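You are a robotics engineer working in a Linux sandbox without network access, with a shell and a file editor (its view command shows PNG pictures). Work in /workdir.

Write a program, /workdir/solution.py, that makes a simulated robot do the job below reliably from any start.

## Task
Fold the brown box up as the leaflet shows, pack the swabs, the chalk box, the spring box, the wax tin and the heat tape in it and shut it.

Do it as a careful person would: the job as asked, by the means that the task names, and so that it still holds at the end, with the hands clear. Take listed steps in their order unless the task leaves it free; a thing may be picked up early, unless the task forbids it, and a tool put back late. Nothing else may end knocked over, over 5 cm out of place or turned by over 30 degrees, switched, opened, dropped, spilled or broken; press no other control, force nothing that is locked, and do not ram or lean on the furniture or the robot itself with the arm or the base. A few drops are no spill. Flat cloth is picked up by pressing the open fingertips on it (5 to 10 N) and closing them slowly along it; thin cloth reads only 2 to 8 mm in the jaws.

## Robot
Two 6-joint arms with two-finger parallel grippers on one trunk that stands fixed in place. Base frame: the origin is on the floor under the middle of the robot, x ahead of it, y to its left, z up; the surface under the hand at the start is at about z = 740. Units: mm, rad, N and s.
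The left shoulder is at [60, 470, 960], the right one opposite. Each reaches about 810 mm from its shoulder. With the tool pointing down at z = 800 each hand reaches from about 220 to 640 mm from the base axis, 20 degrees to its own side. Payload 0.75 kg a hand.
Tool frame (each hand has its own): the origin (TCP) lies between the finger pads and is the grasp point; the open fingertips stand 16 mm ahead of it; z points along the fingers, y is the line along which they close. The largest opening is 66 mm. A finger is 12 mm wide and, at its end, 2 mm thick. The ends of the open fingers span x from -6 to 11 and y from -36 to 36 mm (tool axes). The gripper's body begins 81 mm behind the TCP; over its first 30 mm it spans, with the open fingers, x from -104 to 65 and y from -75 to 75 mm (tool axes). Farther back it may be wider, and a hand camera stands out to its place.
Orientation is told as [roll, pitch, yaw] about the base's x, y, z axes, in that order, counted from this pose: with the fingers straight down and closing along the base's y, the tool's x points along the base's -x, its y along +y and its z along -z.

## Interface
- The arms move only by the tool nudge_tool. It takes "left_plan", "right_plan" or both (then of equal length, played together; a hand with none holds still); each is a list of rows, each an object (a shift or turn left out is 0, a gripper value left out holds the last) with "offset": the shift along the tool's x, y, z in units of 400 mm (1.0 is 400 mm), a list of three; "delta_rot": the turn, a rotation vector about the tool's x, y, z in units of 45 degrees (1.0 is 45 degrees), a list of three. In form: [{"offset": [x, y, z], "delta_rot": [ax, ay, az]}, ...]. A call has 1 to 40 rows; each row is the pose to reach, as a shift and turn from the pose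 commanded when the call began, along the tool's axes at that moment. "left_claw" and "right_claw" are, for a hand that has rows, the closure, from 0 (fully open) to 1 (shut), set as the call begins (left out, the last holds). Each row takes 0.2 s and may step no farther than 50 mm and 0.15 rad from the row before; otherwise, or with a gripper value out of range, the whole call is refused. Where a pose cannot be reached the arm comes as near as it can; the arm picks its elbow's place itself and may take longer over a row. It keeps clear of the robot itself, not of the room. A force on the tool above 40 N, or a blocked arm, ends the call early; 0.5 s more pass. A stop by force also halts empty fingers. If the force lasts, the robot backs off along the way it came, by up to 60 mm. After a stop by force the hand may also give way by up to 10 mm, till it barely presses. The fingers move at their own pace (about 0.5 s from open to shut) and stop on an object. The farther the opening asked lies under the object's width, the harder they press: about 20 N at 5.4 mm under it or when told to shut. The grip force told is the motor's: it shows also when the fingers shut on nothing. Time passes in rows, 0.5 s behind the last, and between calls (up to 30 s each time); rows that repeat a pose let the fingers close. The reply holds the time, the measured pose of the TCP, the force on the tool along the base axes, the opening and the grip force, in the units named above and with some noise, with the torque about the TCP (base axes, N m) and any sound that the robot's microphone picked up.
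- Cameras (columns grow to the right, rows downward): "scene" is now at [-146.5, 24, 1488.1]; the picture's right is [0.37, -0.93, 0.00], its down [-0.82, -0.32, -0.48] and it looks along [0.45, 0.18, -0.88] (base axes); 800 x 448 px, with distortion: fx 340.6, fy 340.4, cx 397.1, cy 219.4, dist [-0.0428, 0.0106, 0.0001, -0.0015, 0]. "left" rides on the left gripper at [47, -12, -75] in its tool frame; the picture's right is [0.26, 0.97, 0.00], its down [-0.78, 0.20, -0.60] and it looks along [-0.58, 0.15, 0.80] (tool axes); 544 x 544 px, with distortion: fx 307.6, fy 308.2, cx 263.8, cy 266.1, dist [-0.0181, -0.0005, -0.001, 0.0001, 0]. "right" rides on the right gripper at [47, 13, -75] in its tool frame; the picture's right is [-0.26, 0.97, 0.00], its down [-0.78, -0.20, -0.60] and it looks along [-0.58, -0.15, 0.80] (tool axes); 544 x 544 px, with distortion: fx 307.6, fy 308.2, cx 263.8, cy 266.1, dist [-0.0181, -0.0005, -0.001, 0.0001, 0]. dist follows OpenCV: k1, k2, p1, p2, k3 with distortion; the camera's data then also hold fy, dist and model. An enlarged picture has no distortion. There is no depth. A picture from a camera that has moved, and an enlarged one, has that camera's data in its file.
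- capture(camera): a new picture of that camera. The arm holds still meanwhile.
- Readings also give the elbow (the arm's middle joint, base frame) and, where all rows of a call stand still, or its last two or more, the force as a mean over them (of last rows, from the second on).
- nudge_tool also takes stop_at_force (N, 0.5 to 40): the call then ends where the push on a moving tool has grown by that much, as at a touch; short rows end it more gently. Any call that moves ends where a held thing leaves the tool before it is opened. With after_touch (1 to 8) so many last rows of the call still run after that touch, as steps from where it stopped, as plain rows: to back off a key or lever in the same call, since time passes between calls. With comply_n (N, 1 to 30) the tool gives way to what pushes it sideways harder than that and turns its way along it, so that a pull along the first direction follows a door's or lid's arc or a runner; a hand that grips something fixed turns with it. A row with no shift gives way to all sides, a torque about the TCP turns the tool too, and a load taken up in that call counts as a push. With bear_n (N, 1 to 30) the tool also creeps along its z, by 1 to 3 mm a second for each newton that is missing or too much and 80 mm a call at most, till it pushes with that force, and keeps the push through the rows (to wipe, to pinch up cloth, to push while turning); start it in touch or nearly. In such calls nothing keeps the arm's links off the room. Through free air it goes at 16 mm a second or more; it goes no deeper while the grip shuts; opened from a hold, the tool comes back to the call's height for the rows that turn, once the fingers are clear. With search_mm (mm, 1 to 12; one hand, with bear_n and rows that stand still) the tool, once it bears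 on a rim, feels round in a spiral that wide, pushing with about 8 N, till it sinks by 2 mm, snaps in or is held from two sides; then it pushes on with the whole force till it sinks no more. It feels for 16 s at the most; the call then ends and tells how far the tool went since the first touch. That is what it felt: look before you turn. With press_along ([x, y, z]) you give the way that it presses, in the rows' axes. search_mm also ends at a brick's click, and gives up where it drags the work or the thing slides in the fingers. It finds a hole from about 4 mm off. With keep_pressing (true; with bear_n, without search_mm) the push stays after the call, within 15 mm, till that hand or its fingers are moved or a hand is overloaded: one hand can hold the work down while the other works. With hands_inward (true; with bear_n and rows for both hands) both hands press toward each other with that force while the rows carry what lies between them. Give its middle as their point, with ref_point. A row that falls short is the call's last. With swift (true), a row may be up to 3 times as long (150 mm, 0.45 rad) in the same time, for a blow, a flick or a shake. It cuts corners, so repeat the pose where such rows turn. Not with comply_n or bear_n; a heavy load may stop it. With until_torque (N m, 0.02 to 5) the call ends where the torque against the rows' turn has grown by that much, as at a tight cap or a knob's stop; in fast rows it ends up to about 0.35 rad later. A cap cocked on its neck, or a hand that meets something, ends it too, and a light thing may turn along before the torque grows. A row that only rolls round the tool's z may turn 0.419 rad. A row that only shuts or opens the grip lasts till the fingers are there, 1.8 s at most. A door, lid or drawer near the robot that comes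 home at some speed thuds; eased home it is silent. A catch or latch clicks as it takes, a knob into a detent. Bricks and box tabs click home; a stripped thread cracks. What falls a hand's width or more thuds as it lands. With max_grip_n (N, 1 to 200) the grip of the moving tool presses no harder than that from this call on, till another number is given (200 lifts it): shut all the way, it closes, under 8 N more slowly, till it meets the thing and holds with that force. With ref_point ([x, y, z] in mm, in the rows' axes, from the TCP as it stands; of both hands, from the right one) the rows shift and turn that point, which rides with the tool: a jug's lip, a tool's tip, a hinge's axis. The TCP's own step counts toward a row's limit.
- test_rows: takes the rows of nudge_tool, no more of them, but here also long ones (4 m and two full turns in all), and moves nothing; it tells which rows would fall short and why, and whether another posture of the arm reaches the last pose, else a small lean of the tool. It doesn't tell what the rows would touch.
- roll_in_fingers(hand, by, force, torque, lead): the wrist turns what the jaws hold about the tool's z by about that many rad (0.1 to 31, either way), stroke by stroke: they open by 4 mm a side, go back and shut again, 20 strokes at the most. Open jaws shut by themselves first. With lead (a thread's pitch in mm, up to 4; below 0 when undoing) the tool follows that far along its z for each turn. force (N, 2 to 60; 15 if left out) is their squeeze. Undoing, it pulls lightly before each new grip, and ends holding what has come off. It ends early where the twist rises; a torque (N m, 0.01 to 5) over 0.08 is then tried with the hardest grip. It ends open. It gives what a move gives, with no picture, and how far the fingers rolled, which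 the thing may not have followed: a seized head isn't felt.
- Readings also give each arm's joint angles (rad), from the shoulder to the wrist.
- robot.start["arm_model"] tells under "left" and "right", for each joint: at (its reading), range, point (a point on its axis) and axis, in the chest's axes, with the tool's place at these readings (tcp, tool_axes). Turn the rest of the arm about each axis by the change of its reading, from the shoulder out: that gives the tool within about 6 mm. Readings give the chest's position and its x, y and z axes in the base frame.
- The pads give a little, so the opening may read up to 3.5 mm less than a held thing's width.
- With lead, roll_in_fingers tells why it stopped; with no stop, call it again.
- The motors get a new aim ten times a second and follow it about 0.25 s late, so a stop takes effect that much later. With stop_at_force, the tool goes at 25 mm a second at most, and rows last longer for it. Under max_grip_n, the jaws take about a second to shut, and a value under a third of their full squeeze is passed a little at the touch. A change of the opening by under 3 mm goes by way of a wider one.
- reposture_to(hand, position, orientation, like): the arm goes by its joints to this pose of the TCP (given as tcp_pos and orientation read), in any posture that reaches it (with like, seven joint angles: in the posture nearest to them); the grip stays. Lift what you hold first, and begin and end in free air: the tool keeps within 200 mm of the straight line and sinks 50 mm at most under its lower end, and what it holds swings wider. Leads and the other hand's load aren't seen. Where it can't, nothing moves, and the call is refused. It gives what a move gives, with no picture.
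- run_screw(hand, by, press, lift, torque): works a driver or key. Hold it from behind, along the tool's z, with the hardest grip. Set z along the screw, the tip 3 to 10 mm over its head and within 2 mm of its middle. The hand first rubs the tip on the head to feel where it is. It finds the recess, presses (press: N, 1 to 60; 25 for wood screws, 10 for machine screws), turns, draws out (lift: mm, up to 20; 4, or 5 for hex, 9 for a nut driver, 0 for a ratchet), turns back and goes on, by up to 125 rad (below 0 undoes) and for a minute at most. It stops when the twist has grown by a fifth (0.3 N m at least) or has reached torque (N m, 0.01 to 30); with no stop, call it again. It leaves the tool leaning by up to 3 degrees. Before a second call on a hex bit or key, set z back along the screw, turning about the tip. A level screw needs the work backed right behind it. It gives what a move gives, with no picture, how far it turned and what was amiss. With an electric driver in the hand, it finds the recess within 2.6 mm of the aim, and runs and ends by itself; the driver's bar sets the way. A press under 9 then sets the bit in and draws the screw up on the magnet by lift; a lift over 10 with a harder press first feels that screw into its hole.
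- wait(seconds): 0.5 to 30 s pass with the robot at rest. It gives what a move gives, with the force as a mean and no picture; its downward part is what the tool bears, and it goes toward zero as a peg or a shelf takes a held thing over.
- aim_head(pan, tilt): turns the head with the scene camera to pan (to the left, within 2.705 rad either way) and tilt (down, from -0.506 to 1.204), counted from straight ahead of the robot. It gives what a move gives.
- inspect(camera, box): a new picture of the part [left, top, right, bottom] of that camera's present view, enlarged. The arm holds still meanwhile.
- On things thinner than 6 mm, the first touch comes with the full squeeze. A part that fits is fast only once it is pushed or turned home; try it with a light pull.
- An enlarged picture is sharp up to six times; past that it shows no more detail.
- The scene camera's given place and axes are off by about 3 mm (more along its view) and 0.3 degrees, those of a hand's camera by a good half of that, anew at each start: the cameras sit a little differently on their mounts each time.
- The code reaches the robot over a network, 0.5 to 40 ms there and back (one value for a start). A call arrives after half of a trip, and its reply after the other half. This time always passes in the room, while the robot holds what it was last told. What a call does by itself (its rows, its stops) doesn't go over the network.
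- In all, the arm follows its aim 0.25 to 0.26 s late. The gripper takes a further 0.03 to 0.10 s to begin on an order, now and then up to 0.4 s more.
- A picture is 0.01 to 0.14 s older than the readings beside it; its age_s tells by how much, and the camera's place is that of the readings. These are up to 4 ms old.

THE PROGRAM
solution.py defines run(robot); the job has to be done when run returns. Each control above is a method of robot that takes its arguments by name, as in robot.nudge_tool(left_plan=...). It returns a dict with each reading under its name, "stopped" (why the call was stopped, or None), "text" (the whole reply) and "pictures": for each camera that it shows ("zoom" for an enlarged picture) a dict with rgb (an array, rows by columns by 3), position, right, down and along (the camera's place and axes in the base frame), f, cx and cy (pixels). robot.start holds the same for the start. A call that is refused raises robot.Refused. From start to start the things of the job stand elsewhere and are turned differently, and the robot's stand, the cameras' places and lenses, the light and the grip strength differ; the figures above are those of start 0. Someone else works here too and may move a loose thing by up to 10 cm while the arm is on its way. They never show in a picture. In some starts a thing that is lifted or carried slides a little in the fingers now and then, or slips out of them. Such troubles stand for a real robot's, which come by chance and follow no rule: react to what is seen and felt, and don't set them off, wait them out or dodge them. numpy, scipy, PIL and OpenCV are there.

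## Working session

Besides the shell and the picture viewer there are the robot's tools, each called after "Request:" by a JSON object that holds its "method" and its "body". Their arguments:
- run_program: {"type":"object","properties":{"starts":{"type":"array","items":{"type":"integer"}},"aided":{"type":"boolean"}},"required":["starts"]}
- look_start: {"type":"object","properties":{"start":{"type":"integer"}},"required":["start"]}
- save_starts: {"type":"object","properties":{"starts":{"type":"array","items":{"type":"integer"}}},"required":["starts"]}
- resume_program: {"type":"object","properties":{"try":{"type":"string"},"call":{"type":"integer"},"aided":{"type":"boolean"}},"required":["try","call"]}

Start 0 reads:
time_s: 0.0
left_tcp_pos: [313.8, 163.3, 1058.4]
left_orientation: [0.012, 0.011, -0.004]
left_force: [-0.6, -0.3, -0.3]
left_torque: [0.03, 0.0, -0.01]
left_width: 65.9
left_gripper_force: 0.0
left_joint angles: [0.88, 0.143, 0.0, 1.396, 0.0, 1.62, 0.876]
left_elbow: [124.9, 392.1, 1249.0]
right_tcp_pos: [270.6, -98.9, 1055.9]
right_orientation: [-0.012, 0.011, 0.004]
right_force: [0.5, 0.7, 0.1]
right_torque: [0.02, 0.01, 0.01]
right_width: 65.9
right_gripper_force: 0.0
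right_joint angles: [1.054, 0.244, 0.0, 1.262, 0.003, 1.651, 1.049]
right_elbow: [124.0, -357.2, 1237.1]
chest position: [-0.1, -0.2, 960.0]
chest axes: [[1.0, -0.0004, 0.0], [0.0004, 1.0, 0.0], [0.0, 0.0, 1.0]]
head pan, tilt: [0.377, 1.07]
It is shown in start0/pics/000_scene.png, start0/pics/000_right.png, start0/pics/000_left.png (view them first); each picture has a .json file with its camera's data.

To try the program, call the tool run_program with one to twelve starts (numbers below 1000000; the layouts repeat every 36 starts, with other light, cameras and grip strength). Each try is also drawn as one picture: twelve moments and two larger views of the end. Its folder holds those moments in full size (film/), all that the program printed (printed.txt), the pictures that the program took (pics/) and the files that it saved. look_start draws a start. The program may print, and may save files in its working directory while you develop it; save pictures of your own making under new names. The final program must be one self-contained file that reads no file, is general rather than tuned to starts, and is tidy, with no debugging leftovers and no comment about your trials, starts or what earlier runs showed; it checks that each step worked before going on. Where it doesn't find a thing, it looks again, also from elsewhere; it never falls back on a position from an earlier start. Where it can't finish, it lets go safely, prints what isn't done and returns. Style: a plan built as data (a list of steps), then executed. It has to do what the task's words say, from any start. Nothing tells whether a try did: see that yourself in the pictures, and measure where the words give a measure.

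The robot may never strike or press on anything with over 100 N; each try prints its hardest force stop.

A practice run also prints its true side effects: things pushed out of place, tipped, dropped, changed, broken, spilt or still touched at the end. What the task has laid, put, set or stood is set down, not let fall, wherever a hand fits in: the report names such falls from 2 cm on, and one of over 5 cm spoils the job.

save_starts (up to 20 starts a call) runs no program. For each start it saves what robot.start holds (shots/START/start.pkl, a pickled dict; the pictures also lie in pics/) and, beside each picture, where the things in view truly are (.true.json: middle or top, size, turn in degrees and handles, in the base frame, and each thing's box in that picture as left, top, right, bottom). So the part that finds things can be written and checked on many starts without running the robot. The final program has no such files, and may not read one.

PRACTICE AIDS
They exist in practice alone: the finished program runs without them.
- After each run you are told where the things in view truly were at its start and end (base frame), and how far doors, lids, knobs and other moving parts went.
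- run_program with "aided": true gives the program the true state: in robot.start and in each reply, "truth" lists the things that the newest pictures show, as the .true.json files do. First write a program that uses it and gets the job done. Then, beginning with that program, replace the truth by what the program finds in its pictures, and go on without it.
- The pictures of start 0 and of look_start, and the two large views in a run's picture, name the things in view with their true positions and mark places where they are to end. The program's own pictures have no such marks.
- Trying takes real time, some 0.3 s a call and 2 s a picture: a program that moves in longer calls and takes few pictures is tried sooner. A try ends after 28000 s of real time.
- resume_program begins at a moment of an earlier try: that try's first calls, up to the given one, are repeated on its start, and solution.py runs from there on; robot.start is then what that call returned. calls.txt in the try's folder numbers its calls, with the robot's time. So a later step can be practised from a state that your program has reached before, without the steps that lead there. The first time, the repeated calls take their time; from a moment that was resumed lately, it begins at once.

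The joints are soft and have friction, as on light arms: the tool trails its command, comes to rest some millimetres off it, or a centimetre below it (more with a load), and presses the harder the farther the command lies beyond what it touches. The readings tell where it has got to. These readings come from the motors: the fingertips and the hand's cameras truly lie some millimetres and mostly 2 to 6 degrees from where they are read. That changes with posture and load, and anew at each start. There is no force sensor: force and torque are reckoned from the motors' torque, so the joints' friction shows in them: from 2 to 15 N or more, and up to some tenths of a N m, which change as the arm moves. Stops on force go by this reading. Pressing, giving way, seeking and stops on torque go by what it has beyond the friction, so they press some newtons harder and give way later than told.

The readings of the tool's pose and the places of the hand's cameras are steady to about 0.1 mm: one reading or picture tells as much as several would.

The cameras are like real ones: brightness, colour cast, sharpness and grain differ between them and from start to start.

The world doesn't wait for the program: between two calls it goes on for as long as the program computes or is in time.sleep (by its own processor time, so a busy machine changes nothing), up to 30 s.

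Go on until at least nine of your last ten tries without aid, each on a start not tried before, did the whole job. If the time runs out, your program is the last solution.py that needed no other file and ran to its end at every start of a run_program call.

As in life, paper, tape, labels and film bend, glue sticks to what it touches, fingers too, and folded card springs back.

```bash
cd /workdir && ls -laR . | head -50 && cat start0/pics/*.json; nproc; free -g; python3 -V; pip list 2>/dev/null
```

```text
.:
total 16
drwxr-xr-x  4 agent agent 4096 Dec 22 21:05 .
drwxr-xr-x 22 root  root  4096 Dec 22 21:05 ..
drwxr-xr-x  2 agent agent 4096 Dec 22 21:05 pics
drwxr-xr-x  3 agent agent 4096 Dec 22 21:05 start0

./pics:
total 8
drwxr-xr-x 2 agent agent 4096 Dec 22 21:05 .
drwxr-xr-x 4 agent agent 4096 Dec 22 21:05 ..

./start0:
total 12
drwxr-xr-x 3 agent agent 4096 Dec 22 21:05 .
drwxr-xr-x 4 agent agent 4096 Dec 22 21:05 ..
drwxr-xr-x 2 agent agent 4096 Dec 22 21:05 pics

./start0/pics:
total 1264
drwxr-xr-x 2 agent agent   4096 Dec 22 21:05 .
drwxr-xr-x 3 agent agent   4096 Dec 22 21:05 ..
-rw-r--r-- 1 agent agent    273 Jan  1  1970 000_left.json
-rw-r--r-- 1 agent agent 390021 Jan  1  1970 000_left.png
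-rw-r--r-- 1 agent agent    275 Jan  1  1970 000_right.json
-rw-r--r-- 1 agent agent 432018 Jan  1  1970 000_right.png
-rw-r--r-- 1 agent agent    275 Jan  1  1970 000_scene.json
-rw-r--r-- 1 agent agent 446037 Jan  1  1970 000_scene.png
{"position": [266.1, 149.5, 1133.7], "right": [-0.2517, 0.9677, 0.0141], "down": [0.782, 0.1947, 0.592], "along": [0.5701, 0.1601, -0.8058], "f": 307.6, "cx": 263.8, "cy": 266.1, "fy": 308.2, "dist": [-0.0181, -0.0005, -0.001, 0.0001, 0], "model": "radial", "age_s": 0.024}{"position": [225.1, -86.3, 1132.2], "right": [0.2523, 0.9675, -0.015], "down": [0.7815, -0.1945, 0.5928], "along": [0.5706, -0.1613, -0.8053], "f": 307.6, "cx": 263.8, "cy": 266.1, "fy": 308.2, "dist": [-0.0181, -0.0005, -0.001, 0.0001, 0], "model": "radial", "age_s": 0.03}{"position": [-146.5, 24.0, 1488.1], "right": [0.3685, -0.9296, 0.0], "down": [-0.8154, -0.3232, -0.4802], "along": [0.4464, 0.1769, -0.8772], "f": 340.6, "cx": 397.1, "cy": 219.4, "fy": 340.4, "dist": [-0.0428, 0.0106, 0.0001, -0.0015, 0], "model": "radial", "age_s": 0.031}2
               total        used        free      shared  buff/cache   available
Mem:               3           0           3           0           0           3
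Swap:              0           0           0
Python 3.13.15
```

View /workdir/start0/pics/000_scene.png

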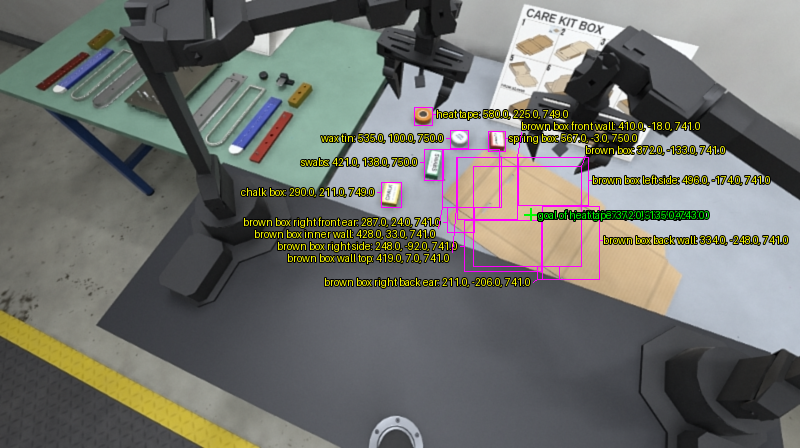

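View /workdir/start0/pics/000_right.png

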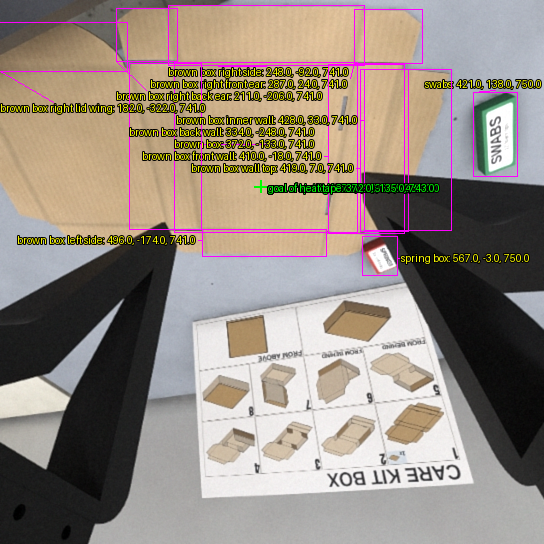

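View /workdir/start0/pics/000_left.png

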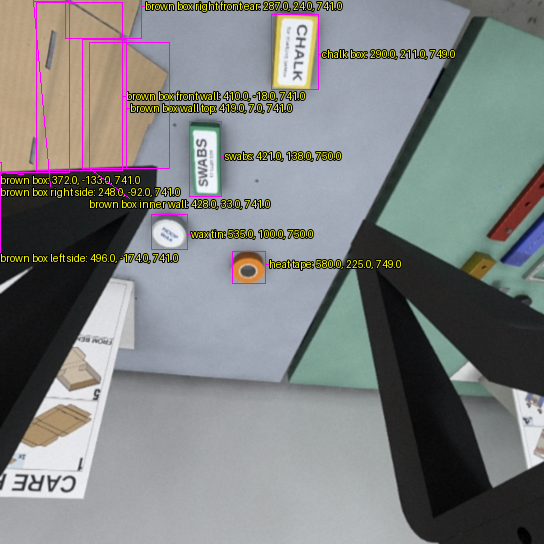

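Request:
{"method": "save_starts", "body": {"starts": [0,1,2,3,4,5,6,7,8,9,10,11,12,13,14,15,16,17]}}

```text
shots/0: start.pkl, pics/000_scene.true.json, pics/000_right.true.json, pics/000_left.true.json
shots/1: start.pkl, pics/000_scene.true.json, pics/000_right.true.json, pics/000_left.true.json
shots/2: start.pkl, pics/000_scene.true.json, pics/000_right.true.json, pics/000_left.true.json
shots/3: start.pkl, pics/000_scene.true.json, pics/000_right.true.json, pics/000_left.true.json
shots/4: start.pkl, pics/000_scene.true.json, pics/000_right.true.json, pics/000_left.true.json
shots/5: start.pkl, pics/000_scene.true.json, pics/000_right.true.json, pics/000_left.true.json
shots/6: start.pkl, pics/000_scene.true.json, pics/000_right.true.json, pics/000_left.true.json
shots/7: start.pkl, pics/000_scene.true.json, pics/000_right.true.json, pics/000_left.true.json
shots/8: start.pkl, pics/000_scene.true.json, pics/000_right.true.json, pics/000_left.true.json
shots/9: start.pkl, pics/000_scene.true.json, pics/000_right.true.json, pics/000_left.true.json
shots/10: start.pkl, pics/000_scene.true.json, pics/000_right.true.json, pics/000_left.true.json
shots/11: start.pkl, pics/000_scene.true.json, pics/000_right.true.json, pics/000_left.true.json
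shots/12: start.pkl, pics/000_scene.true.json, pics/000_right.true.json, pics/000_left.true.json
shots/13: start.pkl, pics/000_scene.true.json, pics/000_right.true.json, pics/000_left.true.json
shots/14: start.pkl, pics/000_scene.true.json, pics/000_right.true.json, pics/000_left.true.json
shots/15: start.pkl, pics/000_scene.true.json, pics/000_right.true.json, pics/000_left.true.json
shots/16: start.pkl, pics/000_scene.true.json, pics/000_right.true.json, pics/000_left.true.json
shots/17: start.pkl, pics/000_scene.true.json, pics/000_right.true.json, pics/000_left.true.json
```

```bash
cd /workdir && python3 -c "
import numpy, scipy, cv2, PIL; print(numpy.__version__, scipy.__version__, cv2.__version__, PIL.__version__)
import pkgutil; print([m.name for m in pkgutil.iter_modules() if 'site-packages' in str(m.module_finder)])"
```

```text
2.3.5 1.16.1 4.12.0 12.3.0
['OpenGL', 'PIL', 'absl', 'etils', 'fsspec', 'glfw', 'importlib_resources', 'mujoco', 'numpy', 'scipy', 'typing_extensions', 'zipp']
```

Request:
{"method": "save_starts", "body": {"starts": [18,19,20,21,22,23,24,25,26,27,28,29,30,31,32,33,34,35]}}

```text
shots/18: start.pkl, pics/000_scene.true.json, pics/000_right.true.json, pics/000_left.true.json
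shots/19: start.pkl, pics/000_scene.true.json, pics/000_right.true.json, pics/000_left.true.json
shots/20: start.pkl, pics/000_scene.true.json, pics/000_right.true.json, pics/000_left.true.json
shots/21: start.pkl, pics/000_scene.true.json, pics/000_right.true.json, pics/000_left.true.json
shots/22: start.pkl, pics/000_scene.true.json, pics/000_right.true.json, pics/000_left.true.json
shots/23: start.pkl, pics/000_scene.true.json, pics/000_right.true.json, pics/000_left.true.json
shots/24: start.pkl, pics/000_scene.true.json, pics/000_right.true.json, pics/000_left.true.json
shots/25: start.pkl, pics/000_scene.true.json, pics/000_right.true.json, pics/000_left.true.json
shots/26: start.pkl, pics/000_scene.true.json, pics/000_right.true.json, pics/000_left.true.json
shots/27: start.pkl, pics/000_scene.true.json, pics/000_right.true.json, pics/000_left.true.json
shots/28: start.pkl, pics/000_scene.true.json, pics/000_right.true.json, pics/000_left.true.json
shots/29: start.pkl, pics/000_scene.true.json, pics/000_right.true.json, pics/000_left.true.json
shots/30: start.pkl, pics/000_scene.true.json, pics/000_right.true.json, pics/000_left.true.json
shots/31: start.pkl, pics/000_scene.true.json, pics/000_right.true.json, pics/000_left.true.json
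shots/32: start.pkl, pics/000_scene.true.json, pics/000_right.true.json, pics/000_left.true.json
shots/33: start.pkl, pics/000_scene.true.json, pics/000_right.true.json, pics/000_left.true.json
shots/34: start.pkl, pics/000_scene.true.json, pics/000_right.true.json, pics/000_left.true.json
shots/35: start.pkl, pics/000_scene.true.json, pics/000_right.true.json, pics/000_left.true.json
```

```bash
cd /workdir && ls shots/0 shots/0/pics; cat shots/0/pics/000_scene.true.json; echo; python3 -c "
import pickle
d=pickle.load(open('shots/0/start.pkl','rb'))
for k,v in d.items():
    if k=='pictures':
        for c,p in v.items(): print(c,{a:(b if a!='rgb' else b.shape) for a,b in p.items()})
    else: print(k,':',v)
"
```

```text
shots/0:
pics
start.pkl

shots/0/pics:
000_left.json
000_left.png
000_left.true.json
000_right.json
000_right.png
000_right.true.json
000_scene.json
000_scene.png
000_scene.true.json
{"time_s": 0.0, "things": [{"name": "brown box", "centre": [372.0, -133.0, 741.0], "size": [213.0, 193.0, 3.0], "yaw": 162.0, "tilt": 0, "foot_top_z": [740.0, 743.0], "box": [473, 166, 581, 266]}, {"name": "swabs", "centre": [421.0, 138.0, 750.0], "size": [85.0, 34.0, 20.0], "yaw": -171.0, "tilt": 0, "foot_top_z": [740.0, 760.0], "box": [424, 149, 443, 180]}, {"name": "brown box inside", "top": [372.0, -135.0, 743.0], "size": [186.0, 156.0], "yaw": 162.0}, {"name": "chalk box", "centre": [290.0, 211.0, 749.0], "size": [62.0, 40.0, 18.0], "yaw": 11.0, "tilt": 0, "foot_top_z": [740.0, 758.0], "box": [381, 182, 401, 207]}, {"name": "spring box", "centre": [567.0, -3.0, 750.0], "size": [55.0, 40.0, 20.0], "yaw": 16.0, "tilt": 0, "foot_top_z": [740.0, 760.0], "box": [488, 131, 505, 151]}, {"name": "wax tin", "centre": [535.0, 100.0, 750.0], "size": [50.0, 50.0, 20.0], "yaw":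 59.0, "tilt": 0, "foot_top_z": [740.0, 760.0], "box": [450, 130, 468, 148]}, {"name": "heat tape", "centre": [580.0, 225.0, 749.0], "size": [52.0, 52.0, 19.0], "yaw": -55.0, "tilt": 0, "foot_top_z": [740.0, 759.0], "box": [414, 107, 432, 125]}, {"name": "brown box right side", "centre": [248.0, -92.0, 741.0], "moves": "turns", "axis": [0.32, 0.95, 0.0], "pivot": [271.0, -99.0, 741.0], "now": 0.0, "shut_open": [90.0, 0.0], "box": [464, 220, 541, 271]}, {"name": "brown box right front ear", "centre": [287.0, 24.0, 741.0], "handles": [[298.0, 45.0, 741.0]], "moves": "turns", "axis": [0.95, -0.32, 0.0], "pivot": [277.0, -3.0, 741.0], "now": -0.0, "shut_open": [90.0, 0.0], "box": [447, 207, 474, 232]}, {"name": "brown box right back ear", "centre": [211.0, -206.0, 741.0], "handles": [[208.0, -227.0, 741.0]], "moves": "turns", "axis": [-0.95, 0.32, 0.0], "pivot": [218.0, -180.0, 741.0], "now": 0.0, "shut_open": [90.0, 0.0], "box": [537, 266, 559, 279]}, {"name": "brown box front wall", "centre": [410.0, -18.0, 741.0], "moves": "turns", "axis": [0.95, -0.32, 0.0], "pivot": [403.0, -41.0, 741.0], "now": -0.0, "shut_open": [90.0, 0.0], "box": [457, 157, 517, 219]}, {"name": "brown box back wall", "centre": [334.0, -248.0, 741.0], "moves": "turns", "axis": [-0.95, 0.32, 0.0], "pivot": [342.0, -225.0, 741.0], "now": 0.0, "shut_open": [90.0, 0.0], "box": [542, 206, 599, 279]}, {"name": "brown box wall top", "centre": [419.0, 7.0, 741.0], "moves": "turns", "axis": [0.95, -0.32, 0.0], "pivot": [418.0, 4.0, 741.0], "now": -0.0, "shut_open": [90.0, 0.0], "box": [456, 157, 501, 207]}, {"name": "brown box inner wall", "centre": [428.0, 33.0, 741.0], "handles": [[432.0, 48.0, 741.0]], "moves": "turns", "axis": [0.95, -0.32, 0.0], "pivot": [420.0, 11.0, 741.0], "now": 0.0, "shut_open": [90.0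, 0.0], "box": [442, 149, 499, 207]}, {"name": "brown box left side", "centre": [496.0, -174.0, 741.0], "moves": "turns", "axis": [-0.32, -0.95, 0.0], "pivot": [473.0, -167.0, 741.0], "now": 0.0, "shut_open": [90.0, 0.0], "box": [518, 157, 588, 205]}, {"name": "brown box right lid wing", "centre": [182.0, -322.0, 741.0], "handles": [[166.0, -328.0, 741.0]], "moves": "turns", "axis": [0.32, 0.95, 0.0], "pivot": [201.0, -325.0, 741.0], "now": 0.0, "shut_open": [90.0, 0.0]}]}
stopped : None
text : time_s: 0.0
left_tcp_pos: [313.8, 163.3, 1058.4]
left_orientation: [0.012, 0.011, -0.004]
left_force: [-0.6, -0.3, -0.3]
left_torque: [0.03, 0.0, -0.01]
left_width: 65.9
left_gripper_force: 0.0
left_joint angles: [0.88, 0.143, 0.0, 1.396, 0.0, 1.62, 0.876]
left_elbow: [124.9, 392.1, 1249.0]
right_tcp_pos: [270.6, -98.9, 1055.9]
right_orientation: [-0.012, 0.011, 0.004]
right_force: [0.5, 0.7, 0.1]
right_torque: [0.02, 0.01, 0.01]
right_width: 65.9
right_gripper_force: 0.0
right_joint angles: [1.054, 0.244, 0.0, 1.262, 0.003, 1.651, 1.049]
right_elbow: [124.0, -357.2, 1237.1]
chest position: [-0.1, -0.2, 960.0]
chest axes: [[1.0, -0.0004, 0.0], [0.0004, 1.0, 0.0], [0.0, 0.0, 1.0]]
head pan, tilt: [0.377, 1.07]
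time_s : 0.0
left_tcp_pos : [313.8, 163.3, 1058.4]
left_orientation : [0.012, 0.011, -0.004]
left_force : [-0.6, -0.3, -0.3]
left_torque : [0.03, 0.0, -0.01]
left_width : 65.9
left_gripper_force : 0.0
left_joint angles : [0.88, 0.143, 0.0, 1.396, 0.0, 1.62, 0.876]
left_elbow : [124.9, 392.1, 1249.0]
right_tcp_pos : [270.6, -98.9, 1055.9]
right_orientation : [-0.012, 0.011, 0.004]
right_force : [0.5, 0.7, 0.1]
right_torque : [0.02, 0.01, 0.01]
right_width : 65.9
right_gripper_force : 0.0
right_joint angles : [1.054, 0.244, 0.0, 1.262, 0.003, 1.651, 1.049]
right_elbow : [124.0, -357.2, 1237.1]
chest position : [-0.1, -0.2, 960.0]
chest axes : [[1.0, -0.0004, 0.0], [0.0004, 1.0, 0.0], [0.0, 0.0, 1.0]]
head pan, tilt : [0.377, 1.07]
scene {'position': array([-146.5,   24. , 1488.1]), 'right': array([ 0.3685, -0.9296,  0.    ]), 'down': array([-0.8154, -0.3232, -0.4802]), 'along': array([ 0.4464,  0.1769, -0.8772]), 'f': 340.6, 'cx': 397.1, 'cy': 219.4, 'fy': 340.4, 'dist': array([-0.0428,  0.0106,  0.0001, -0.0015,  0.    ]), 'model': 'radial', 'age_s': 0.031, 'rgb': (448, 800, 3)}
right {'position': array([ 225.1,  -86.3, 1132.2]), 'right': array([ 0.2523,  0.9675, -0.015 ]), 'down': array([ 0.7815, -0.1945,  0.5928]), 'along': array([ 0.5706, -0.1613, -0.8053]), 'f': 307.6, 'cx': 263.8, 'cy': 266.1, 'fy': 308.2, 'dist': array([-0.0181, -0.0005, -0.001 ,  0.0001,  0.    ]), 'model': 'radial', 'age_s': 0.03, 'rgb': (544, 544, 3)}
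left {'position': array([ 266.1,  149.5, 1133.7]), 'right': array([-0.2517,  0.9677,  0.0141]), 'down': array([0.782 , 0.1947, 0.592 ]), 'along': array([ 0.5701,  0.1601, -0.8058]), 'f': 307.6, 'cx': 263.8, 'cy': 266.1, 'fy': 308.2, 'dist': array([-0.0181, -0.0005, -0.001 ,  0.0001,  0.    ]), 'model': 'radial', 'age_s': 0.024, 'rgb': (544, 544, 3)}
arm_model : {'left': {'at': [0.87965, 0.14242, 0.0, 1.39661, 0.0007, 1.61967, 0.87546], 'range': [[-3.05433, 3.05433], [-1.81514, 1.22173], [0.0, 0.0], [0.03491, 3.10669], [-3.05433, 3.05433], [-1.8326, 2.19911], [-3.05433, 3.05433]], 'point': [[60.0, 470.0, -48.0], [60.0, 470.0, 0.0], [60.0, 470.0, 0.0], [124.7, 391.8, 288.5], [252.1, 237.7, 294.9], [315.8, 160.7, 298.1], [314.6, 162.1, 193.3]], 'axis': [[0.0, 0.0, -1.0], [0.7705, 0.6374, 0.0], [0.0, 0.0, 0.0], [0.7705, 0.6374, 0.0], [-0.6371, 0.7702, -0.0319], [0.7706, 0.6374, -0.0007], [0.0114, -0.0127, 0.9999]], 'slides': [False, False, False, False, False, False, False], 'tcp': [313.6, 163.3, 98.4], 'tool_axes': [[-0.9999, 0.0034, 0.0107], [0.0035, 0.9999, 0.0126], [-0.0107, 0.0127, -0.9999]]}, 'right': {'at': [1.05348, 0.2447, 0.0, 1.26257, 0.00279, 1.65073, 1.04824], 'range': [[-3.05433, 3.05433], [-1.81514, 1.22173], [0.0, 0.0], [0.03491, 3.10669], [-3.05433, 3.05433], [-1.8326, 2.19911], [-3.05433, 3.05433]], 'point': [[60.0, -470.0, -48.1], [60.0, -470.0, 0.0], [60.0, -470.0, 0.0], [124.5, -356.6, 276.6], [223.2, -183.1, 289.3], [272.6, -96.4, 295.7], [271.5, -97.7, 191.0]], 'axis': [[0.0, 0.0, 1.0], [-0.8692, 0.4945, 0.0], [0.0, 0.0, 0.0], [-0.8692, 0.4945, 0.0], [0.4935, 0.8674, 0.0635], [-0.8692, 0.4944, 0.0028], [-0.0105, -0.0129, -0.9999]], 'slides': [False, False, False, False, False, False, False], 'tcp': [270.6, -99.0, 96.0], 'tool_axes': [[-0.9999, -0.0045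, 0.0098], [-0.0046, 0.9999, -0.0128], [-0.0097, -0.0129, -0.9999]]}}
```

```bash
cd /workdir && python3 -c "
import json,pickle
for s in range(36):
    T={}
    for c in ['scene','left','right']:
        for t in json.load(open(f'shots/{s}/pics/000_{c}.true.json'))['things']:
            T[t['name']]=t
    d=pickle.load(open(f'shots/{s}/start.pkl','rb'))
    b=T['brown box']
    print(s,b['centre'],b['size'],b['yaw'],T['brown box inside']['size'], d['head pan, tilt'], d['chest position'], d['left_tcp_pos'], d['right_tcp_pos'])
    print('    ',[(n,t['centre'],t['size'],t['yaw']) for n,t in T.items() if 'brown' not in n])
"
python3 -c "
from PIL import Image
W=Image.new('RGB',(800*2,448*3))
for i in range(6):
    W.paste(Image.open(f'/workdir/shots/{i}/pics/000_scene.png'),((i%2)*800,(i//2)*448))
W.save('/tmp/m.png')
"
```

```text
0 [372.0, -133.0, 741.0] [213.0, 193.0, 3.0] 162.0 [186.0, 156.0] [0.377, 1.07] [-0.1, -0.2, 960.0] [313.8, 163.3, 1058.4] [270.6, -98.9, 1055.9]
     [('swabs', [421.0, 138.0, 750.0], [85.0, 34.0, 20.0], -171.0), ('chalk box', [290.0, 211.0, 749.0], [62.0, 40.0, 18.0], 11.0), ('spring box', [567.0, -3.0, 750.0], [55.0, 40.0, 20.0], 16.0), ('wax tin', [535.0, 100.0, 750.0], [50.0, 50.0, 20.0], 59.0), ('heat tape', [580.0, 225.0, 749.0], [52.0, 52.0, 19.0], -55.0)]
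1 [411.0, -210.0, 741.0] [213.0, 193.0, 3.0] 170.0 [186.0, 156.0] [-0.129, 1.107] [0.2, -0.1, 960.1] [336.6, 104.1, 987.0] [362.9, -205.4, 1013.3]
     [('swabs', [394.0, 64.0, 750.0], [85.0, 34.0, 20.0], 95.0), ('chalk box', [495.0, 63.0, 749.0], [62.0, 40.0, 18.0], -179.0), ('spring box', [440.0, 196.0, 750.0], [55.0, 40.0, 20.0], 89.0), ('wax tin', [574.0, 146.0, 750.0], [50.0, 50.0, 20.0], -84.0), ('heat tape', [319.0, 127.0, 749.0], [52.0, 52.0, 19.0], 47.0)]
2 [438.0, -260.0, 741.0] [213.0, 193.0, 3.0] -175.0 [186.0, 156.0] [0.171, 0.817] [0.1, -0.1, 960.0] [344.7, 70.3, 989.0] [359.7, -211.6, 1042.7]
     [('swabs', [284.0, 151.0, 750.0], [85.0, 34.0, 20.0], 89.0), ('chalk box', [489.0, 22.0, 749.0], [62.0, 40.0, 18.0], 142.0), ('spring box', [616.0, -49.0, 750.0], [55.0, 40.0, 20.0], 164.0), ('wax tin', [305.0, 2.0, 750.0], [50.0, 50.0, 20.0], -72.0), ('heat tape', [393.0, 1.0, 749.0], [52.0, 52.0, 19.0], 23.0)]
3 [448.0, -107.0, 741.0] [213.0, 193.0, 3.0] 146.0 [186.0, 156.0] [0.328, 0.976] [-0.1, 0.0, 959.9] [354.8, 282.0, 1027.9] [349.6, -44.5, 987.9]
     [('swabs', [503.0, 284.0, 750.0], [85.0, 34.0, 20.0], 86.0), ('chalk box', [270.0, 243.0, 749.0], [62.0, 40.0, 18.0], -83.0), ('spring box', [357.0, 202.0, 750.0], [55.0, 40.0, 20.0], 147.0), ('wax tin', [466.0, 148.0, 750.0], [50.0, 50.0, 20.0], -44.0), ('heat tape', [602.0, 136.0, 749.0], [52.0, 52.0, 19.0], 83.0)]
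4 [424.0, -106.0, 741.0] [213.0, 193.0, 3.0] 162.0 [186.0, 156.0] [-0.202, 1.038] [0.0, -0.1, 960.1] [362.1, 207.3, 982.9] [276.9, -81.3, 1072.8]
     [('swabs', [457.0, 245.0, 750.0], [85.0, 34.0, 20.0], 59.0), ('chalk box', [617.0, 123.0, 749.0], [62.0, 40.0, 18.0], -96.0), ('spring box', [348.0, 215.0, 750.0], [55.0, 40.0, 20.0], -101.0), ('wax tin', [503.0, 141.0, 750.0], [50.0, 50.0, 20.0], 86.0), ('heat tape', [318.0, 137.0, 749.0], [52.0, 52.0, 19.0], 179.0)]
5 [476.0, -180.0, 741.0] [213.0, 193.0, 3.0] 164.0 [186.0, 156.0] [0.061, 0.799] [-0.0, -0.0, 960.1] [488.3, 334.8, 968.7] [342.3, -84.1, 1001.0]
     [('swabs', [436.0, 130.0, 750.0], [85.0, 34.0, 20.0], -91.0), ('chalk box', [488.0, 312.0, 749.0], [62.0, 40.0, 18.0], -1.0), ('spring box', [576.0, 244.0, 750.0], [55.0, 40.0, 20.0], 15.0), ('wax tin', [341.0, 58.0, 750.0], [50.0, 50.0, 20.0], 22.0), ('heat tape', [360.0, 177.0, 749.0], [52.0, 52.0, 19.0], -153.0)]
6 [511.0, -368.0, 741.0] [213.0, 193.0, 3.0] 179.0 [186.0, 156.0] [0.079, 1.0] [-0.1, 0.2, 959.9] [340.2, 91.4, 992.9] [368.0, -196.9, 1014.3]
     [('swabs', [546.0, 244.0, 750.0], [85.0, 34.0, 20.0], 72.0), ('chalk box', [525.0, 72.0, 749.0], [62.0, 40.0, 18.0], -112.0), ('spring box', [344.0, 145.0, 750.0], [55.0, 40.0, 20.0], -102.0), ('wax tin', [317.0, 16.0, 750.0], [50.0, 50.0, 20.0], 88.0), ('heat tape', [425.0, 78.0, 749.0], [52.0, 52.0, 19.0], -98.0)]
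7 [537.0, -267.0, 741.0] [213.0, 193.0, 3.0] -180.0 [186.0, 156.0] [-0.054, 0.82] [-0.1, 0.0, 959.8] [287.4, 21.9, 1056.1] [436.0, -368.4, 970.0]
     [('swabs', [292.0, 11.0, 750.0], [85.0, 34.0, 20.0], 46.0), ('chalk box', [405.0, -65.0, 749.0], [62.0, 40.0, 18.0], 37.0), ('spring box', [298.0, -229.0, 750.0], [55.0, 40.0, 20.0], -38.0), ('wax tin', [423.0, 90.0, 750.0], [50.0, 50.0, 20.0], 114.0), ('heat tape', [364.0, 200.0, 749.0], [52.0, 52.0, 19.0], -49.0)]
8 [422.0, -317.0, 741.0] [213.0, 193.0, 3.0] 176.0 [186.0, 156.0] [0.192, 0.756] [-0.0, 0.0, 959.9] [281.6, 64.3, 1057.0] [416.0, -293.6, 1029.4]
     [('swabs', [343.0, -36.0, 750.0], [85.0, 34.0, 20.0], -30.0), ('chalk box', [309.0, 163.0, 749.0], [62.0, 40.0, 18.0], -45.0), ('spring box', [551.0, -2.0, 750.0], [55.0, 40.0, 20.0], 159.0), ('wax tin', [405.0, 63.0, 750.0], [50.0, 50.0, 20.0], -137.0), ('heat tape', [603.0, -103.0, 749.0], [52.0, 52.0, 19.0], 129.0)]
9 [380.0, -268.0, 741.0] [213.0, 193.0, 3.0] 156.0 [186.0, 156.0] [-0.04, 1.0] [0.2, 0.0, 959.9] [332.8, 116.7, 1008.5] [381.2, -283.6, 1031.9]
     [('swabs', [442.0, 50.0, 750.0], [85.0, 34.0, 20.0], -43.0), ('chalk box', [307.0, 12.0, 749.0], [62.0, 40.0, 18.0], -157.0), ('spring box', [336.0, 114.0, 750.0], [55.0, 40.0, 20.0], 171.0), ('wax tin', [516.0, -37.0, 750.0], [50.0, 50.0, 20.0], -173.0), ('heat tape', [458.0, 189.0, 749.0], [52.0, 52.0, 19.0], -35.0)]
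10 [392.0, -155.0, 741.0] [213.0, 193.0, 3.0] 154.0 [186.0, 156.0] [0.047, 0.871] [-0.0, 0.1, 960.1] [356.8, 216.6, 1046.5] [286.5, -34.3, 1049.8]
     [('swabs', [303.0, 113.0, 750.0], [85.0, 34.0, 20.0], 82.0), ('chalk box', [502.0, 268.0, 749.0], [62.0, 40.0, 18.0], -59.0), ('spring box', [607.0, 93.0, 750.0], [55.0, 40.0, 20.0], 20.0), ('wax tin', [324.0, 290.0, 750.0], [50.0, 50.0, 20.0], 26.0), ('heat tape', [444.0, 150.0, 749.0], [52.0, 52.0, 19.0], -72.0)]
11 [444.0, -95.0, 741.0] [213.0, 193.0, 3.0] -165.0 [186.0, 156.0] [0.257, 0.763] [-0.1, -0.2, 960.1] [388.8, 287.3, 1022.6] [283.9, -48.5, 1063.4]
     [('swabs', [378.0, 301.0, 750.0], [85.0, 34.0, 20.0], -83.0), ('chalk box', [659.0, 253.0, 749.0], [62.0, 40.0, 18.0], 72.0), ('spring box', [495.0, 238.0, 750.0], [55.0, 40.0, 20.0], -179.0), ('wax tin', [432.0, 168.0, 750.0], [50.0, 50.0, 20.0], -118.0), ('heat tape', [327.0, 157.0, 749.0], [52.0, 52.0, 19.0], 78.0)]
12 [416.0, -222.0, 741.0] [213.0, 193.0, 3.0] 164.0 [186.0, 156.0] [-0.208, 1.122] [-0.0, 0.0, 960.1] [325.6, 136.3, 987.9] [320.1, -148.2, 1015.4]
     [('swabs', [539.0, 92.0, 750.0], [85.0, 34.0, 20.0], -127.0), ('chalk box', [483.0, 249.0, 749.0], [62.0, 40.0, 18.0], 98.0), ('spring box', [317.0, 44.0, 750.0], [55.0, 40.0, 20.0], 140.0), ('wax tin', [321.0, 155.0, 750.0], [50.0, 50.0, 20.0], -134.0), ('heat tape', [419.0, 76.0, 749.0], [52.0, 52.0, 19.0], -173.0)]
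13 [414.0, -277.0, 741.0] [213.0, 193.0, 3.0] 176.0 [186.0, 156.0] [0.112, 1.07] [0.1, -0.1, 960.0] [271.2, 100.4, 1064.6] [352.7, -222.3, 1005.8]
     [('swabs', [604.0, 98.0, 750.0], [85.0, 34.0, 20.0], -171.0), ('chalk box', [398.0, 175.0, 749.0], [62.0, 40.0, 18.0], 17.0), ('spring box', [578.0, -7.0, 750.0], [55.0, 40.0, 20.0], 85.0), ('wax tin', [380.0, 258.0, 750.0], [50.0, 50.0, 20.0], -140.0), ('heat tape', [413.0, 39.0, 749.0], [52.0, 52.0, 19.0], -27.0)]
14 [504.0, -298.0, 741.0] [213.0, 193.0, 3.0] 177.0 [186.0, 156.0] [0.028, 1.124] [-0.1, 0.1, 960.0] [280.9, 66.0, 1060.6] [318.6, -151.7, 1029.8]
     [('swabs', [506.0, 97.0, 750.0], [85.0, 34.0, 20.0], -172.0), ('chalk box', [347.0, -62.0, 749.0], [62.0, 40.0, 18.0], 8.0), ('spring box', [475.0, -28.0, 750.0], [55.0, 40.0, 20.0], 83.0), ('wax tin', [352.0, 228.0, 750.0], [50.0, 50.0, 20.0], -121.0), ('heat tape', [311.0, 10.0, 749.0], [52.0, 52.0, 19.0], -15.0)]
15 [414.0, -278.0, 741.0] [213.0, 193.0, 3.0] 175.0 [186.0, 156.0] [-0.18, 0.983] [0.0, 0.0, 960.0] [323.2, 142.1, 999.5] [324.4, -137.6, 1045.7]
     [('swabs', [344.0, 200.0, 750.0], [85.0, 34.0, 20.0], -60.0), ('chalk box', [343.0, 98.0, 749.0], [62.0, 40.0, 18.0], 29.0), ('spring box', [637.0, 75.0, 750.0], [55.0, 40.0, 20.0], -140.0), ('wax tin', [482.0, 0.0, 750.0], [50.0, 50.0, 20.0], -143.0), ('heat tape', [538.0, 211.0, 749.0], [52.0, 52.0, 19.0], -144.0)]
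16 [378.0, -195.0, 741.0] [213.0, 193.0, 3.0] -174.0 [186.0, 156.0] [0.326, 0.876] [0.1, -0.2, 960.0] [400.0, 209.8, 969.7] [327.7, -130.8, 1056.1]
     [('swabs', [476.0, 169.0, 750.0], [85.0, 34.0, 20.0], -7.0), ('chalk box', [423.0, 87.0, 749.0], [62.0, 40.0, 18.0], 175.0), ('spring box', [566.0, 80.0, 750.0], [55.0, 40.0, 20.0], 90.0), ('wax tin', [285.0, 93.0, 750.0], [50.0, 50.0, 20.0], 64.0), ('heat tape', [402.0, 301.0, 749.0], [52.0, 52.0, 19.0], -131.0)]
17 [406.0, -284.0, 741.0] [213.0, 193.0, 3.0] -174.0 [186.0, 156.0] [-0.316, 0.826] [-0.1, 0.2, 959.9] [344.0, 73.9, 993.5] [349.0, -229.5, 1064.0]
     [('swabs', [464.0, 14.0, 750.0], [85.0, 34.0, 20.0], -108.0), ('chalk box', [369.0, 153.0, 749.0], [62.0, 40.0, 18.0], 77.0), ('spring box', [574.0, 78.0, 750.0], [55.0, 40.0, 20.0], -166.0), ('wax tin', [499.0, 157.0, 750.0], [50.0, 50.0, 20.0], -74.0), ('heat tape', [366.0, 42.0, 749.0], [52.0, 52.0, 19.0], 151.0)]
18 [368.0, -242.0, 741.0] [213.0, 193.0, 3.0] 167.0 [186.0, 156.0] [-0.234, 0.855] [0.0, -0.0, 960.0] [278.7, 74.1, 1051.0] [322.4, -144.4, 1002.3]
     [('swabs', [530.0, 123.0, 750.0], [85.0, 34.0, 20.0], 1.0), ('chalk box', [463.0, 199.0, 749.0], [62.0, 40.0, 18.0], -63.0), ('spring box', [291.0, 127.0, 750.0], [55.0, 40.0, 20.0], -51.0), ('wax tin', [561.0, 2.0, 750.0], [50.0, 50.0, 20.0], -32.0), ('heat tape', [445.0, -22.0, 749.0], [52.0, 52.0, 19.0], -87.0)]
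19 [426.0, -236.0, 741.0] [213.0, 193.0, 3.0] -174.0 [186.0, 156.0] [-0.29, 0.942] [-0.0, 0.1, 959.9] [351.3, 226.9, 1059.7] [271.4, -96.7, 1069.5]
     [('swabs', [351.0, 176.0, 750.0], [85.0, 34.0, 20.0], 47.0), ('chalk box', [576.0, 245.0, 749.0], [62.0, 40.0, 18.0], 146.0), ('spring box', [579.0, 54.0, 750.0], [55.0, 40.0, 20.0], 82.0), ('wax tin', [433.0, 281.0, 750.0], [50.0, 50.0, 20.0], 83.0), ('heat tape', [328.0, 60.0, 749.0], [52.0, 52.0, 19.0], -132.0)]
20 [414.0, -237.0, 741.0] [213.0, 193.0, 3.0] 167.0 [186.0, 156.0] [-0.305, 0.906] [-0.0, 0.0, 959.7] [380.5, 170.5, 967.8] [326.7, -133.3, 1016.9]
     [('swabs', [338.0, 201.0, 750.0], [85.0, 34.0, 20.0], 6.0), ('chalk box', [469.0, 29.0, 749.0], [62.0, 40.0, 18.0], 27.0), ('spring box', [564.0, 171.0, 750.0], [55.0, 40.0, 20.0], 18.0), ('wax tin', [447.0, 136.0, 750.0], [50.0, 50.0, 20.0], 117.0), ('heat tape', [434.0, 268.0, 749.0], [52.0, 52.0, 19.0], 15.0)]
21 [437.0, -242.0, 741.0] [213.0, 193.0, 3.0] -163.0 [186.0, 156.0] [-0.372, 0.852] [0.1, -0.1, 960.0] [382.2, 165.7, 967.3] [321.1, -145.8, 1055.6]
     [('swabs', [556.0, 176.0, 750.0], [85.0, 34.0, 20.0], 164.0), ('chalk box', [450.0, 39.0, 749.0], [62.0, 40.0, 18.0], -87.0), ('spring box', [582.0, 45.0, 750.0], [55.0, 40.0, 20.0], -154.0), ('wax tin', [272.0, 111.0, 750.0], [50.0, 50.0, 20.0], -15.0), ('heat tape', [361.0, 213.0, 749.0], [52.0, 52.0, 19.0], -137.0)]
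22 [547.0, -291.0, 741.0] [213.0, 193.0, 3.0] -177.0 [186.0, 156.0] [-0.171, 0.744] [0.0, -0.3, 959.9] [326.4, 134.9, 1018.3] [376.6, -237.6, 1037.2]
     [('swabs', [359.0, -3.0, 750.0], [85.0, 34.0, 20.0], -63.0), ('chalk box', [537.0, 205.0, 749.0], [62.0, 40.0, 18.0], -123.0), ('spring box', [558.0, -19.0, 750.0], [55.0, 40.0, 20.0], -86.0), ('wax tin', [419.0, 100.0, 750.0], [50.0, 50.0, 20.0], 165.0), ('heat tape', [644.0, 157.0, 749.0], [52.0, 52.0, 19.0], 32.0)]
23 [437.0, -215.0, 741.0] [213.0, 193.0, 3.0] -172.0 [186.0, 156.0] [0.066, 1.073] [0.2, -0.0, 960.1] [323.8, 140.9, 997.9] [329.7, -124.5, 1022.2]
     [('swabs', [480.0, 182.0, 750.0], [85.0, 34.0, 20.0], 115.0), ('chalk box', [384.0, 276.0, 749.0], [62.0, 40.0, 18.0], -116.0), ('spring box', [562.0, 44.0, 750.0], [55.0, 40.0, 20.0], -142.0), ('wax tin', [440.0, 73.0, 750.0], [50.0, 50.0, 20.0], 112.0), ('heat tape', [288.0, 33.0, 749.0], [52.0, 52.0, 19.0], 78.0)]
24 [379.0, -212.0, 741.0] [213.0, 193.0, 3.0] 173.0 [186.0, 156.0] [0.024, 1.114] [0.1, 0.2, 960.0] [368.4, 196.2, 998.1] [337.7, -100.3, 975.8]
     [('swabs', [332.0, 125.0, 750.0], [85.0, 34.0, 20.0], 45.0), ('chalk box', [360.0, 277.0, 749.0], [62.0, 40.0, 18.0], -14.0), ('spring box', [521.0, 24.0, 750.0], [55.0, 40.0, 20.0], -161.0), ('wax tin', [534.0, 218.0, 750.0], [50.0, 50.0, 20.0], 163.0), ('heat tape', [452.0, 275.0, 749.0], [52.0, 52.0, 19.0], 16.0)]
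25 [408.0, -288.0, 741.0] [213.0, 193.0, 3.0] -178.0 [186.0, 156.0] [-0.454, 1.155] [0.0, 0.1, 959.9] [339.7, 94.8, 1016.7] [348.6, -230.1, 1024.5]
     [('swabs', [425.0, 77.0, 750.0], [85.0, 34.0, 20.0], 2.0), ('chalk box', [390.0, -14.0, 749.0], [62.0, 40.0, 18.0], -116.0), ('spring box', [571.0, -22.0, 750.0], [55.0, 40.0, 20.0], -47.0), ('wax tin', [551.0, 147.0, 750.0], [50.0, 50.0, 20.0], 54.0), ('heat tape', [380.0, 161.0, 749.0], [52.0, 52.0, 19.0], 28.0)]
26 [386.0, -295.0, 741.0] [213.0, 193.0, 3.0] 159.0 [186.0, 156.0] [-0.276, 0.93] [-0.1, 0.0, 960.2] [346.3, 64.8, 1003.3] [348.6, -229.5, 995.0]
     [('swabs', [331.0, -16.0, 750.0], [85.0, 34.0, 20.0], 130.0), ('chalk box', [436.0, 195.0, 749.0], [62.0, 40.0, 18.0], 131.0), ('spring box', [595.0, -88.0, 750.0], [55.0, 40.0, 20.0], -97.0), ('wax tin', [503.0, 32.0, 750.0], [50.0, 50.0, 20.0], 161.0), ('heat tape', [421.0, 33.0, 749.0], [52.0, 52.0, 19.0], 169.0)]
27 [380.0, -340.0, 741.0] [213.0, 193.0, 3.0] 172.0 [186.0, 156.0] [-0.323, 0.836] [-0.2, -0.1, 960.0] [338.2, 99.0, 1013.6] [371.3, -248.7, 1001.7]
     [('swabs', [564.0, 81.0, 750.0], [85.0, 34.0, 20.0], 94.0), ('chalk box', [489.0, -85.0, 749.0], [62.0, 40.0, 18.0], -87.0), ('spring box', [326.0, 101.0, 750.0], [55.0, 40.0, 20.0], 171.0), ('wax tin', [336.0, 14.0, 750.0], [50.0, 50.0, 20.0], -29.0), ('heat tape', [475.0, 4.0, 749.0], [52.0, 52.0, 19.0], 161.0)]
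28 [521.0, -277.0, 741.0] [213.0, 193.0, 3.0] 172.0 [186.0, 156.0] [-0.264, 0.908] [0.1, -0.0, 960.1] [337.9, 101.2, 1023.2] [387.6, -288.9, 970.5]
     [('swabs', [541.0, 111.0, 750.0], [85.0, 34.0, 20.0], 136.0), ('chalk box', [564.0, -5.0, 749.0], [62.0, 40.0, 18.0], -171.0), ('spring box', [408.0, -57.0, 750.0], [55.0, 40.0, 20.0], -120.0), ('wax tin', [434.0, 57.0, 750.0], [50.0, 50.0, 20.0], -162.0), ('heat tape', [349.0, 163.0, 749.0], [52.0, 52.0, 19.0], 79.0)]
29 [375.0, -333.0, 741.0] [213.0, 193.0, 3.0] -165.0 [186.0, 156.0] [-0.061, 0.852] [-0.0, -0.0, 960.2] [401.4, 109.9, 966.2] [380.8, -273.4, 1016.6]
     [('swabs', [476.0, 87.0, 750.0], [85.0, 34.0, 20.0], -160.0), ('chalk box', [327.0, 246.0, 749.0], [62.0, 40.0, 18.0], 66.0), ('spring box', [574.0, -60.0, 750.0], [55.0, 40.0, 20.0], 40.0), ('wax tin', [353.0, 51.0, 750.0], [50.0, 50.0, 20.0], 32.0), ('heat tape', [486.0, -17.0, 749.0], [52.0, 52.0, 19.0], -79.0)]
30 [436.0, -164.0, 741.0] [213.0, 193.0, 3.0] 161.0 [186.0, 156.0] [0.255, 1.075] [0.2, 0.1, 959.9] [397.4, 272.6, 987.0] [335.7, -107.5, 1002.6]
     [('swabs', [587.0, 183.0, 750.0], [85.0, 34.0, 20.0], -162.0), ('chalk box', [566.0, 85.0, 749.0], [62.0, 40.0, 18.0], 154.0), ('spring box', [487.0, 294.0, 750.0], [55.0, 40.0, 20.0], -33.0), ('wax tin', [320.0, 75.0, 750.0], [50.0, 50.0, 20.0], 32.0), ('heat tape', [385.0, 219.0, 749.0], [52.0, 52.0, 19.0], -135.0)]
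31 [371.0, -322.0, 741.0] [213.0, 193.0, 3.0] 162.0 [186.0, 156.0] [-0.426, 0.899] [-0.2, 0.0, 960.1] [350.5, 30.1, 971.7] [381.3, -280.3, 1004.2]
     [('swabs', [346.0, 186.0, 750.0], [85.0, 34.0, 20.0], -153.0), ('chalk box', [313.0, 92.0, 749.0], [62.0, 40.0, 18.0], -12.0), ('spring box', [360.0, -37.0, 750.0], [55.0, 40.0, 20.0], -114.0), ('wax tin', [400.0, 64.0, 750.0], [50.0, 50.0, 20.0], 48.0), ('heat tape', [462.0, -18.0, 749.0], [52.0, 52.0, 19.0], -88.0)]
32 [445.0, -266.0, 741.0] [213.0, 193.0, 3.0] -165.0 [186.0, 156.0] [-0.159, 0.977] [-0.1, 0.0, 959.9] [344.1, 77.0, 1016.5] [375.5, -265.3, 1004.4]
     [('swabs', [546.0, -11.0, 750.0], [85.0, 34.0, 20.0], -32.0), ('chalk box', [352.0, -4.0, 749.0], [62.0, 40.0, 18.0], -174.0), ('spring box', [365.0, 178.0, 750.0], [55.0, 40.0, 20.0], 61.0), ('wax tin', [304.0, 73.0, 750.0], [50.0, 50.0, 20.0], -114.0), ('heat tape', [537.0, 150.0, 749.0], [52.0, 52.0, 19.0], 20.0)]
33 [350.0, -278.0, 741.0] [213.0, 193.0, 3.0] 179.0 [186.0, 156.0] [-0.494, 0.846] [0.2, 0.1, 959.9] [335.6, 107.9, 1002.6] [370.8, -191.7, 1025.6]
     [('swabs', [410.0, 120.0, 750.0], [85.0, 34.0, 20.0], 141.0), ('chalk box', [523.0, 146.0, 749.0], [62.0, 40.0, 18.0], -57.0), ('spring box', [485.0, -4.0, 750.0], [55.0, 40.0, 20.0], -177.0), ('wax tin', [325.0, -12.0, 750.0], [50.0, 50.0, 20.0], 101.0), ('heat tape', [280.0, 134.0, 749.0], [52.0, 52.0, 19.0], -117.0)]
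34 [420.0, -307.0, 741.0] [213.0, 193.0, 3.0] 177.0 [186.0, 156.0] [-0.023, 0.965] [-0.2, 0.1, 960.0] [346.9, 60.8, 994.5] [353.9, -221.2, 1032.8]
     [('swabs', [375.0, 177.0, 750.0], [85.0, 34.0, 20.0], -5.0), ('chalk box', [413.0, -22.0, 749.0], [62.0, 40.0, 18.0], -158.0), ('spring box', [564.0, -63.0, 750.0], [55.0, 40.0, 20.0], 172.0), ('wax tin', [290.0, -31.0, 750.0], [50.0, 50.0, 20.0], 12.0), ('heat tape', [467.0, 72.0, 749.0], [52.0, 52.0, 19.0], -53.0)]
35 [371.0, -149.0, 741.0] [213.0, 193.0, 3.0] 152.0 [186.0, 156.0] [0.159, 1.061] [-0.1, 0.0, 960.2] [356.7, 216.8, 982.8] [344.7, -73.3, 1015.5]
     [('swabs', [523.0, 146.0, 750.0], [85.0, 34.0, 20.0], -37.0), ('chalk box', [473.0, 239.0, 749.0], [62.0, 40.0, 18.0], -93.0), ('spring box', [386.0, 289.0, 750.0], [55.0, 40.0, 20.0], 68.0), ('wax tin', [417.0, 120.0, 750.0], [50.0, 50.0, 20.0], -95.0), ('heat tape', [289.0, 138.0, 749.0], [52.0, 52.0, 19.0], -67.0)]
```

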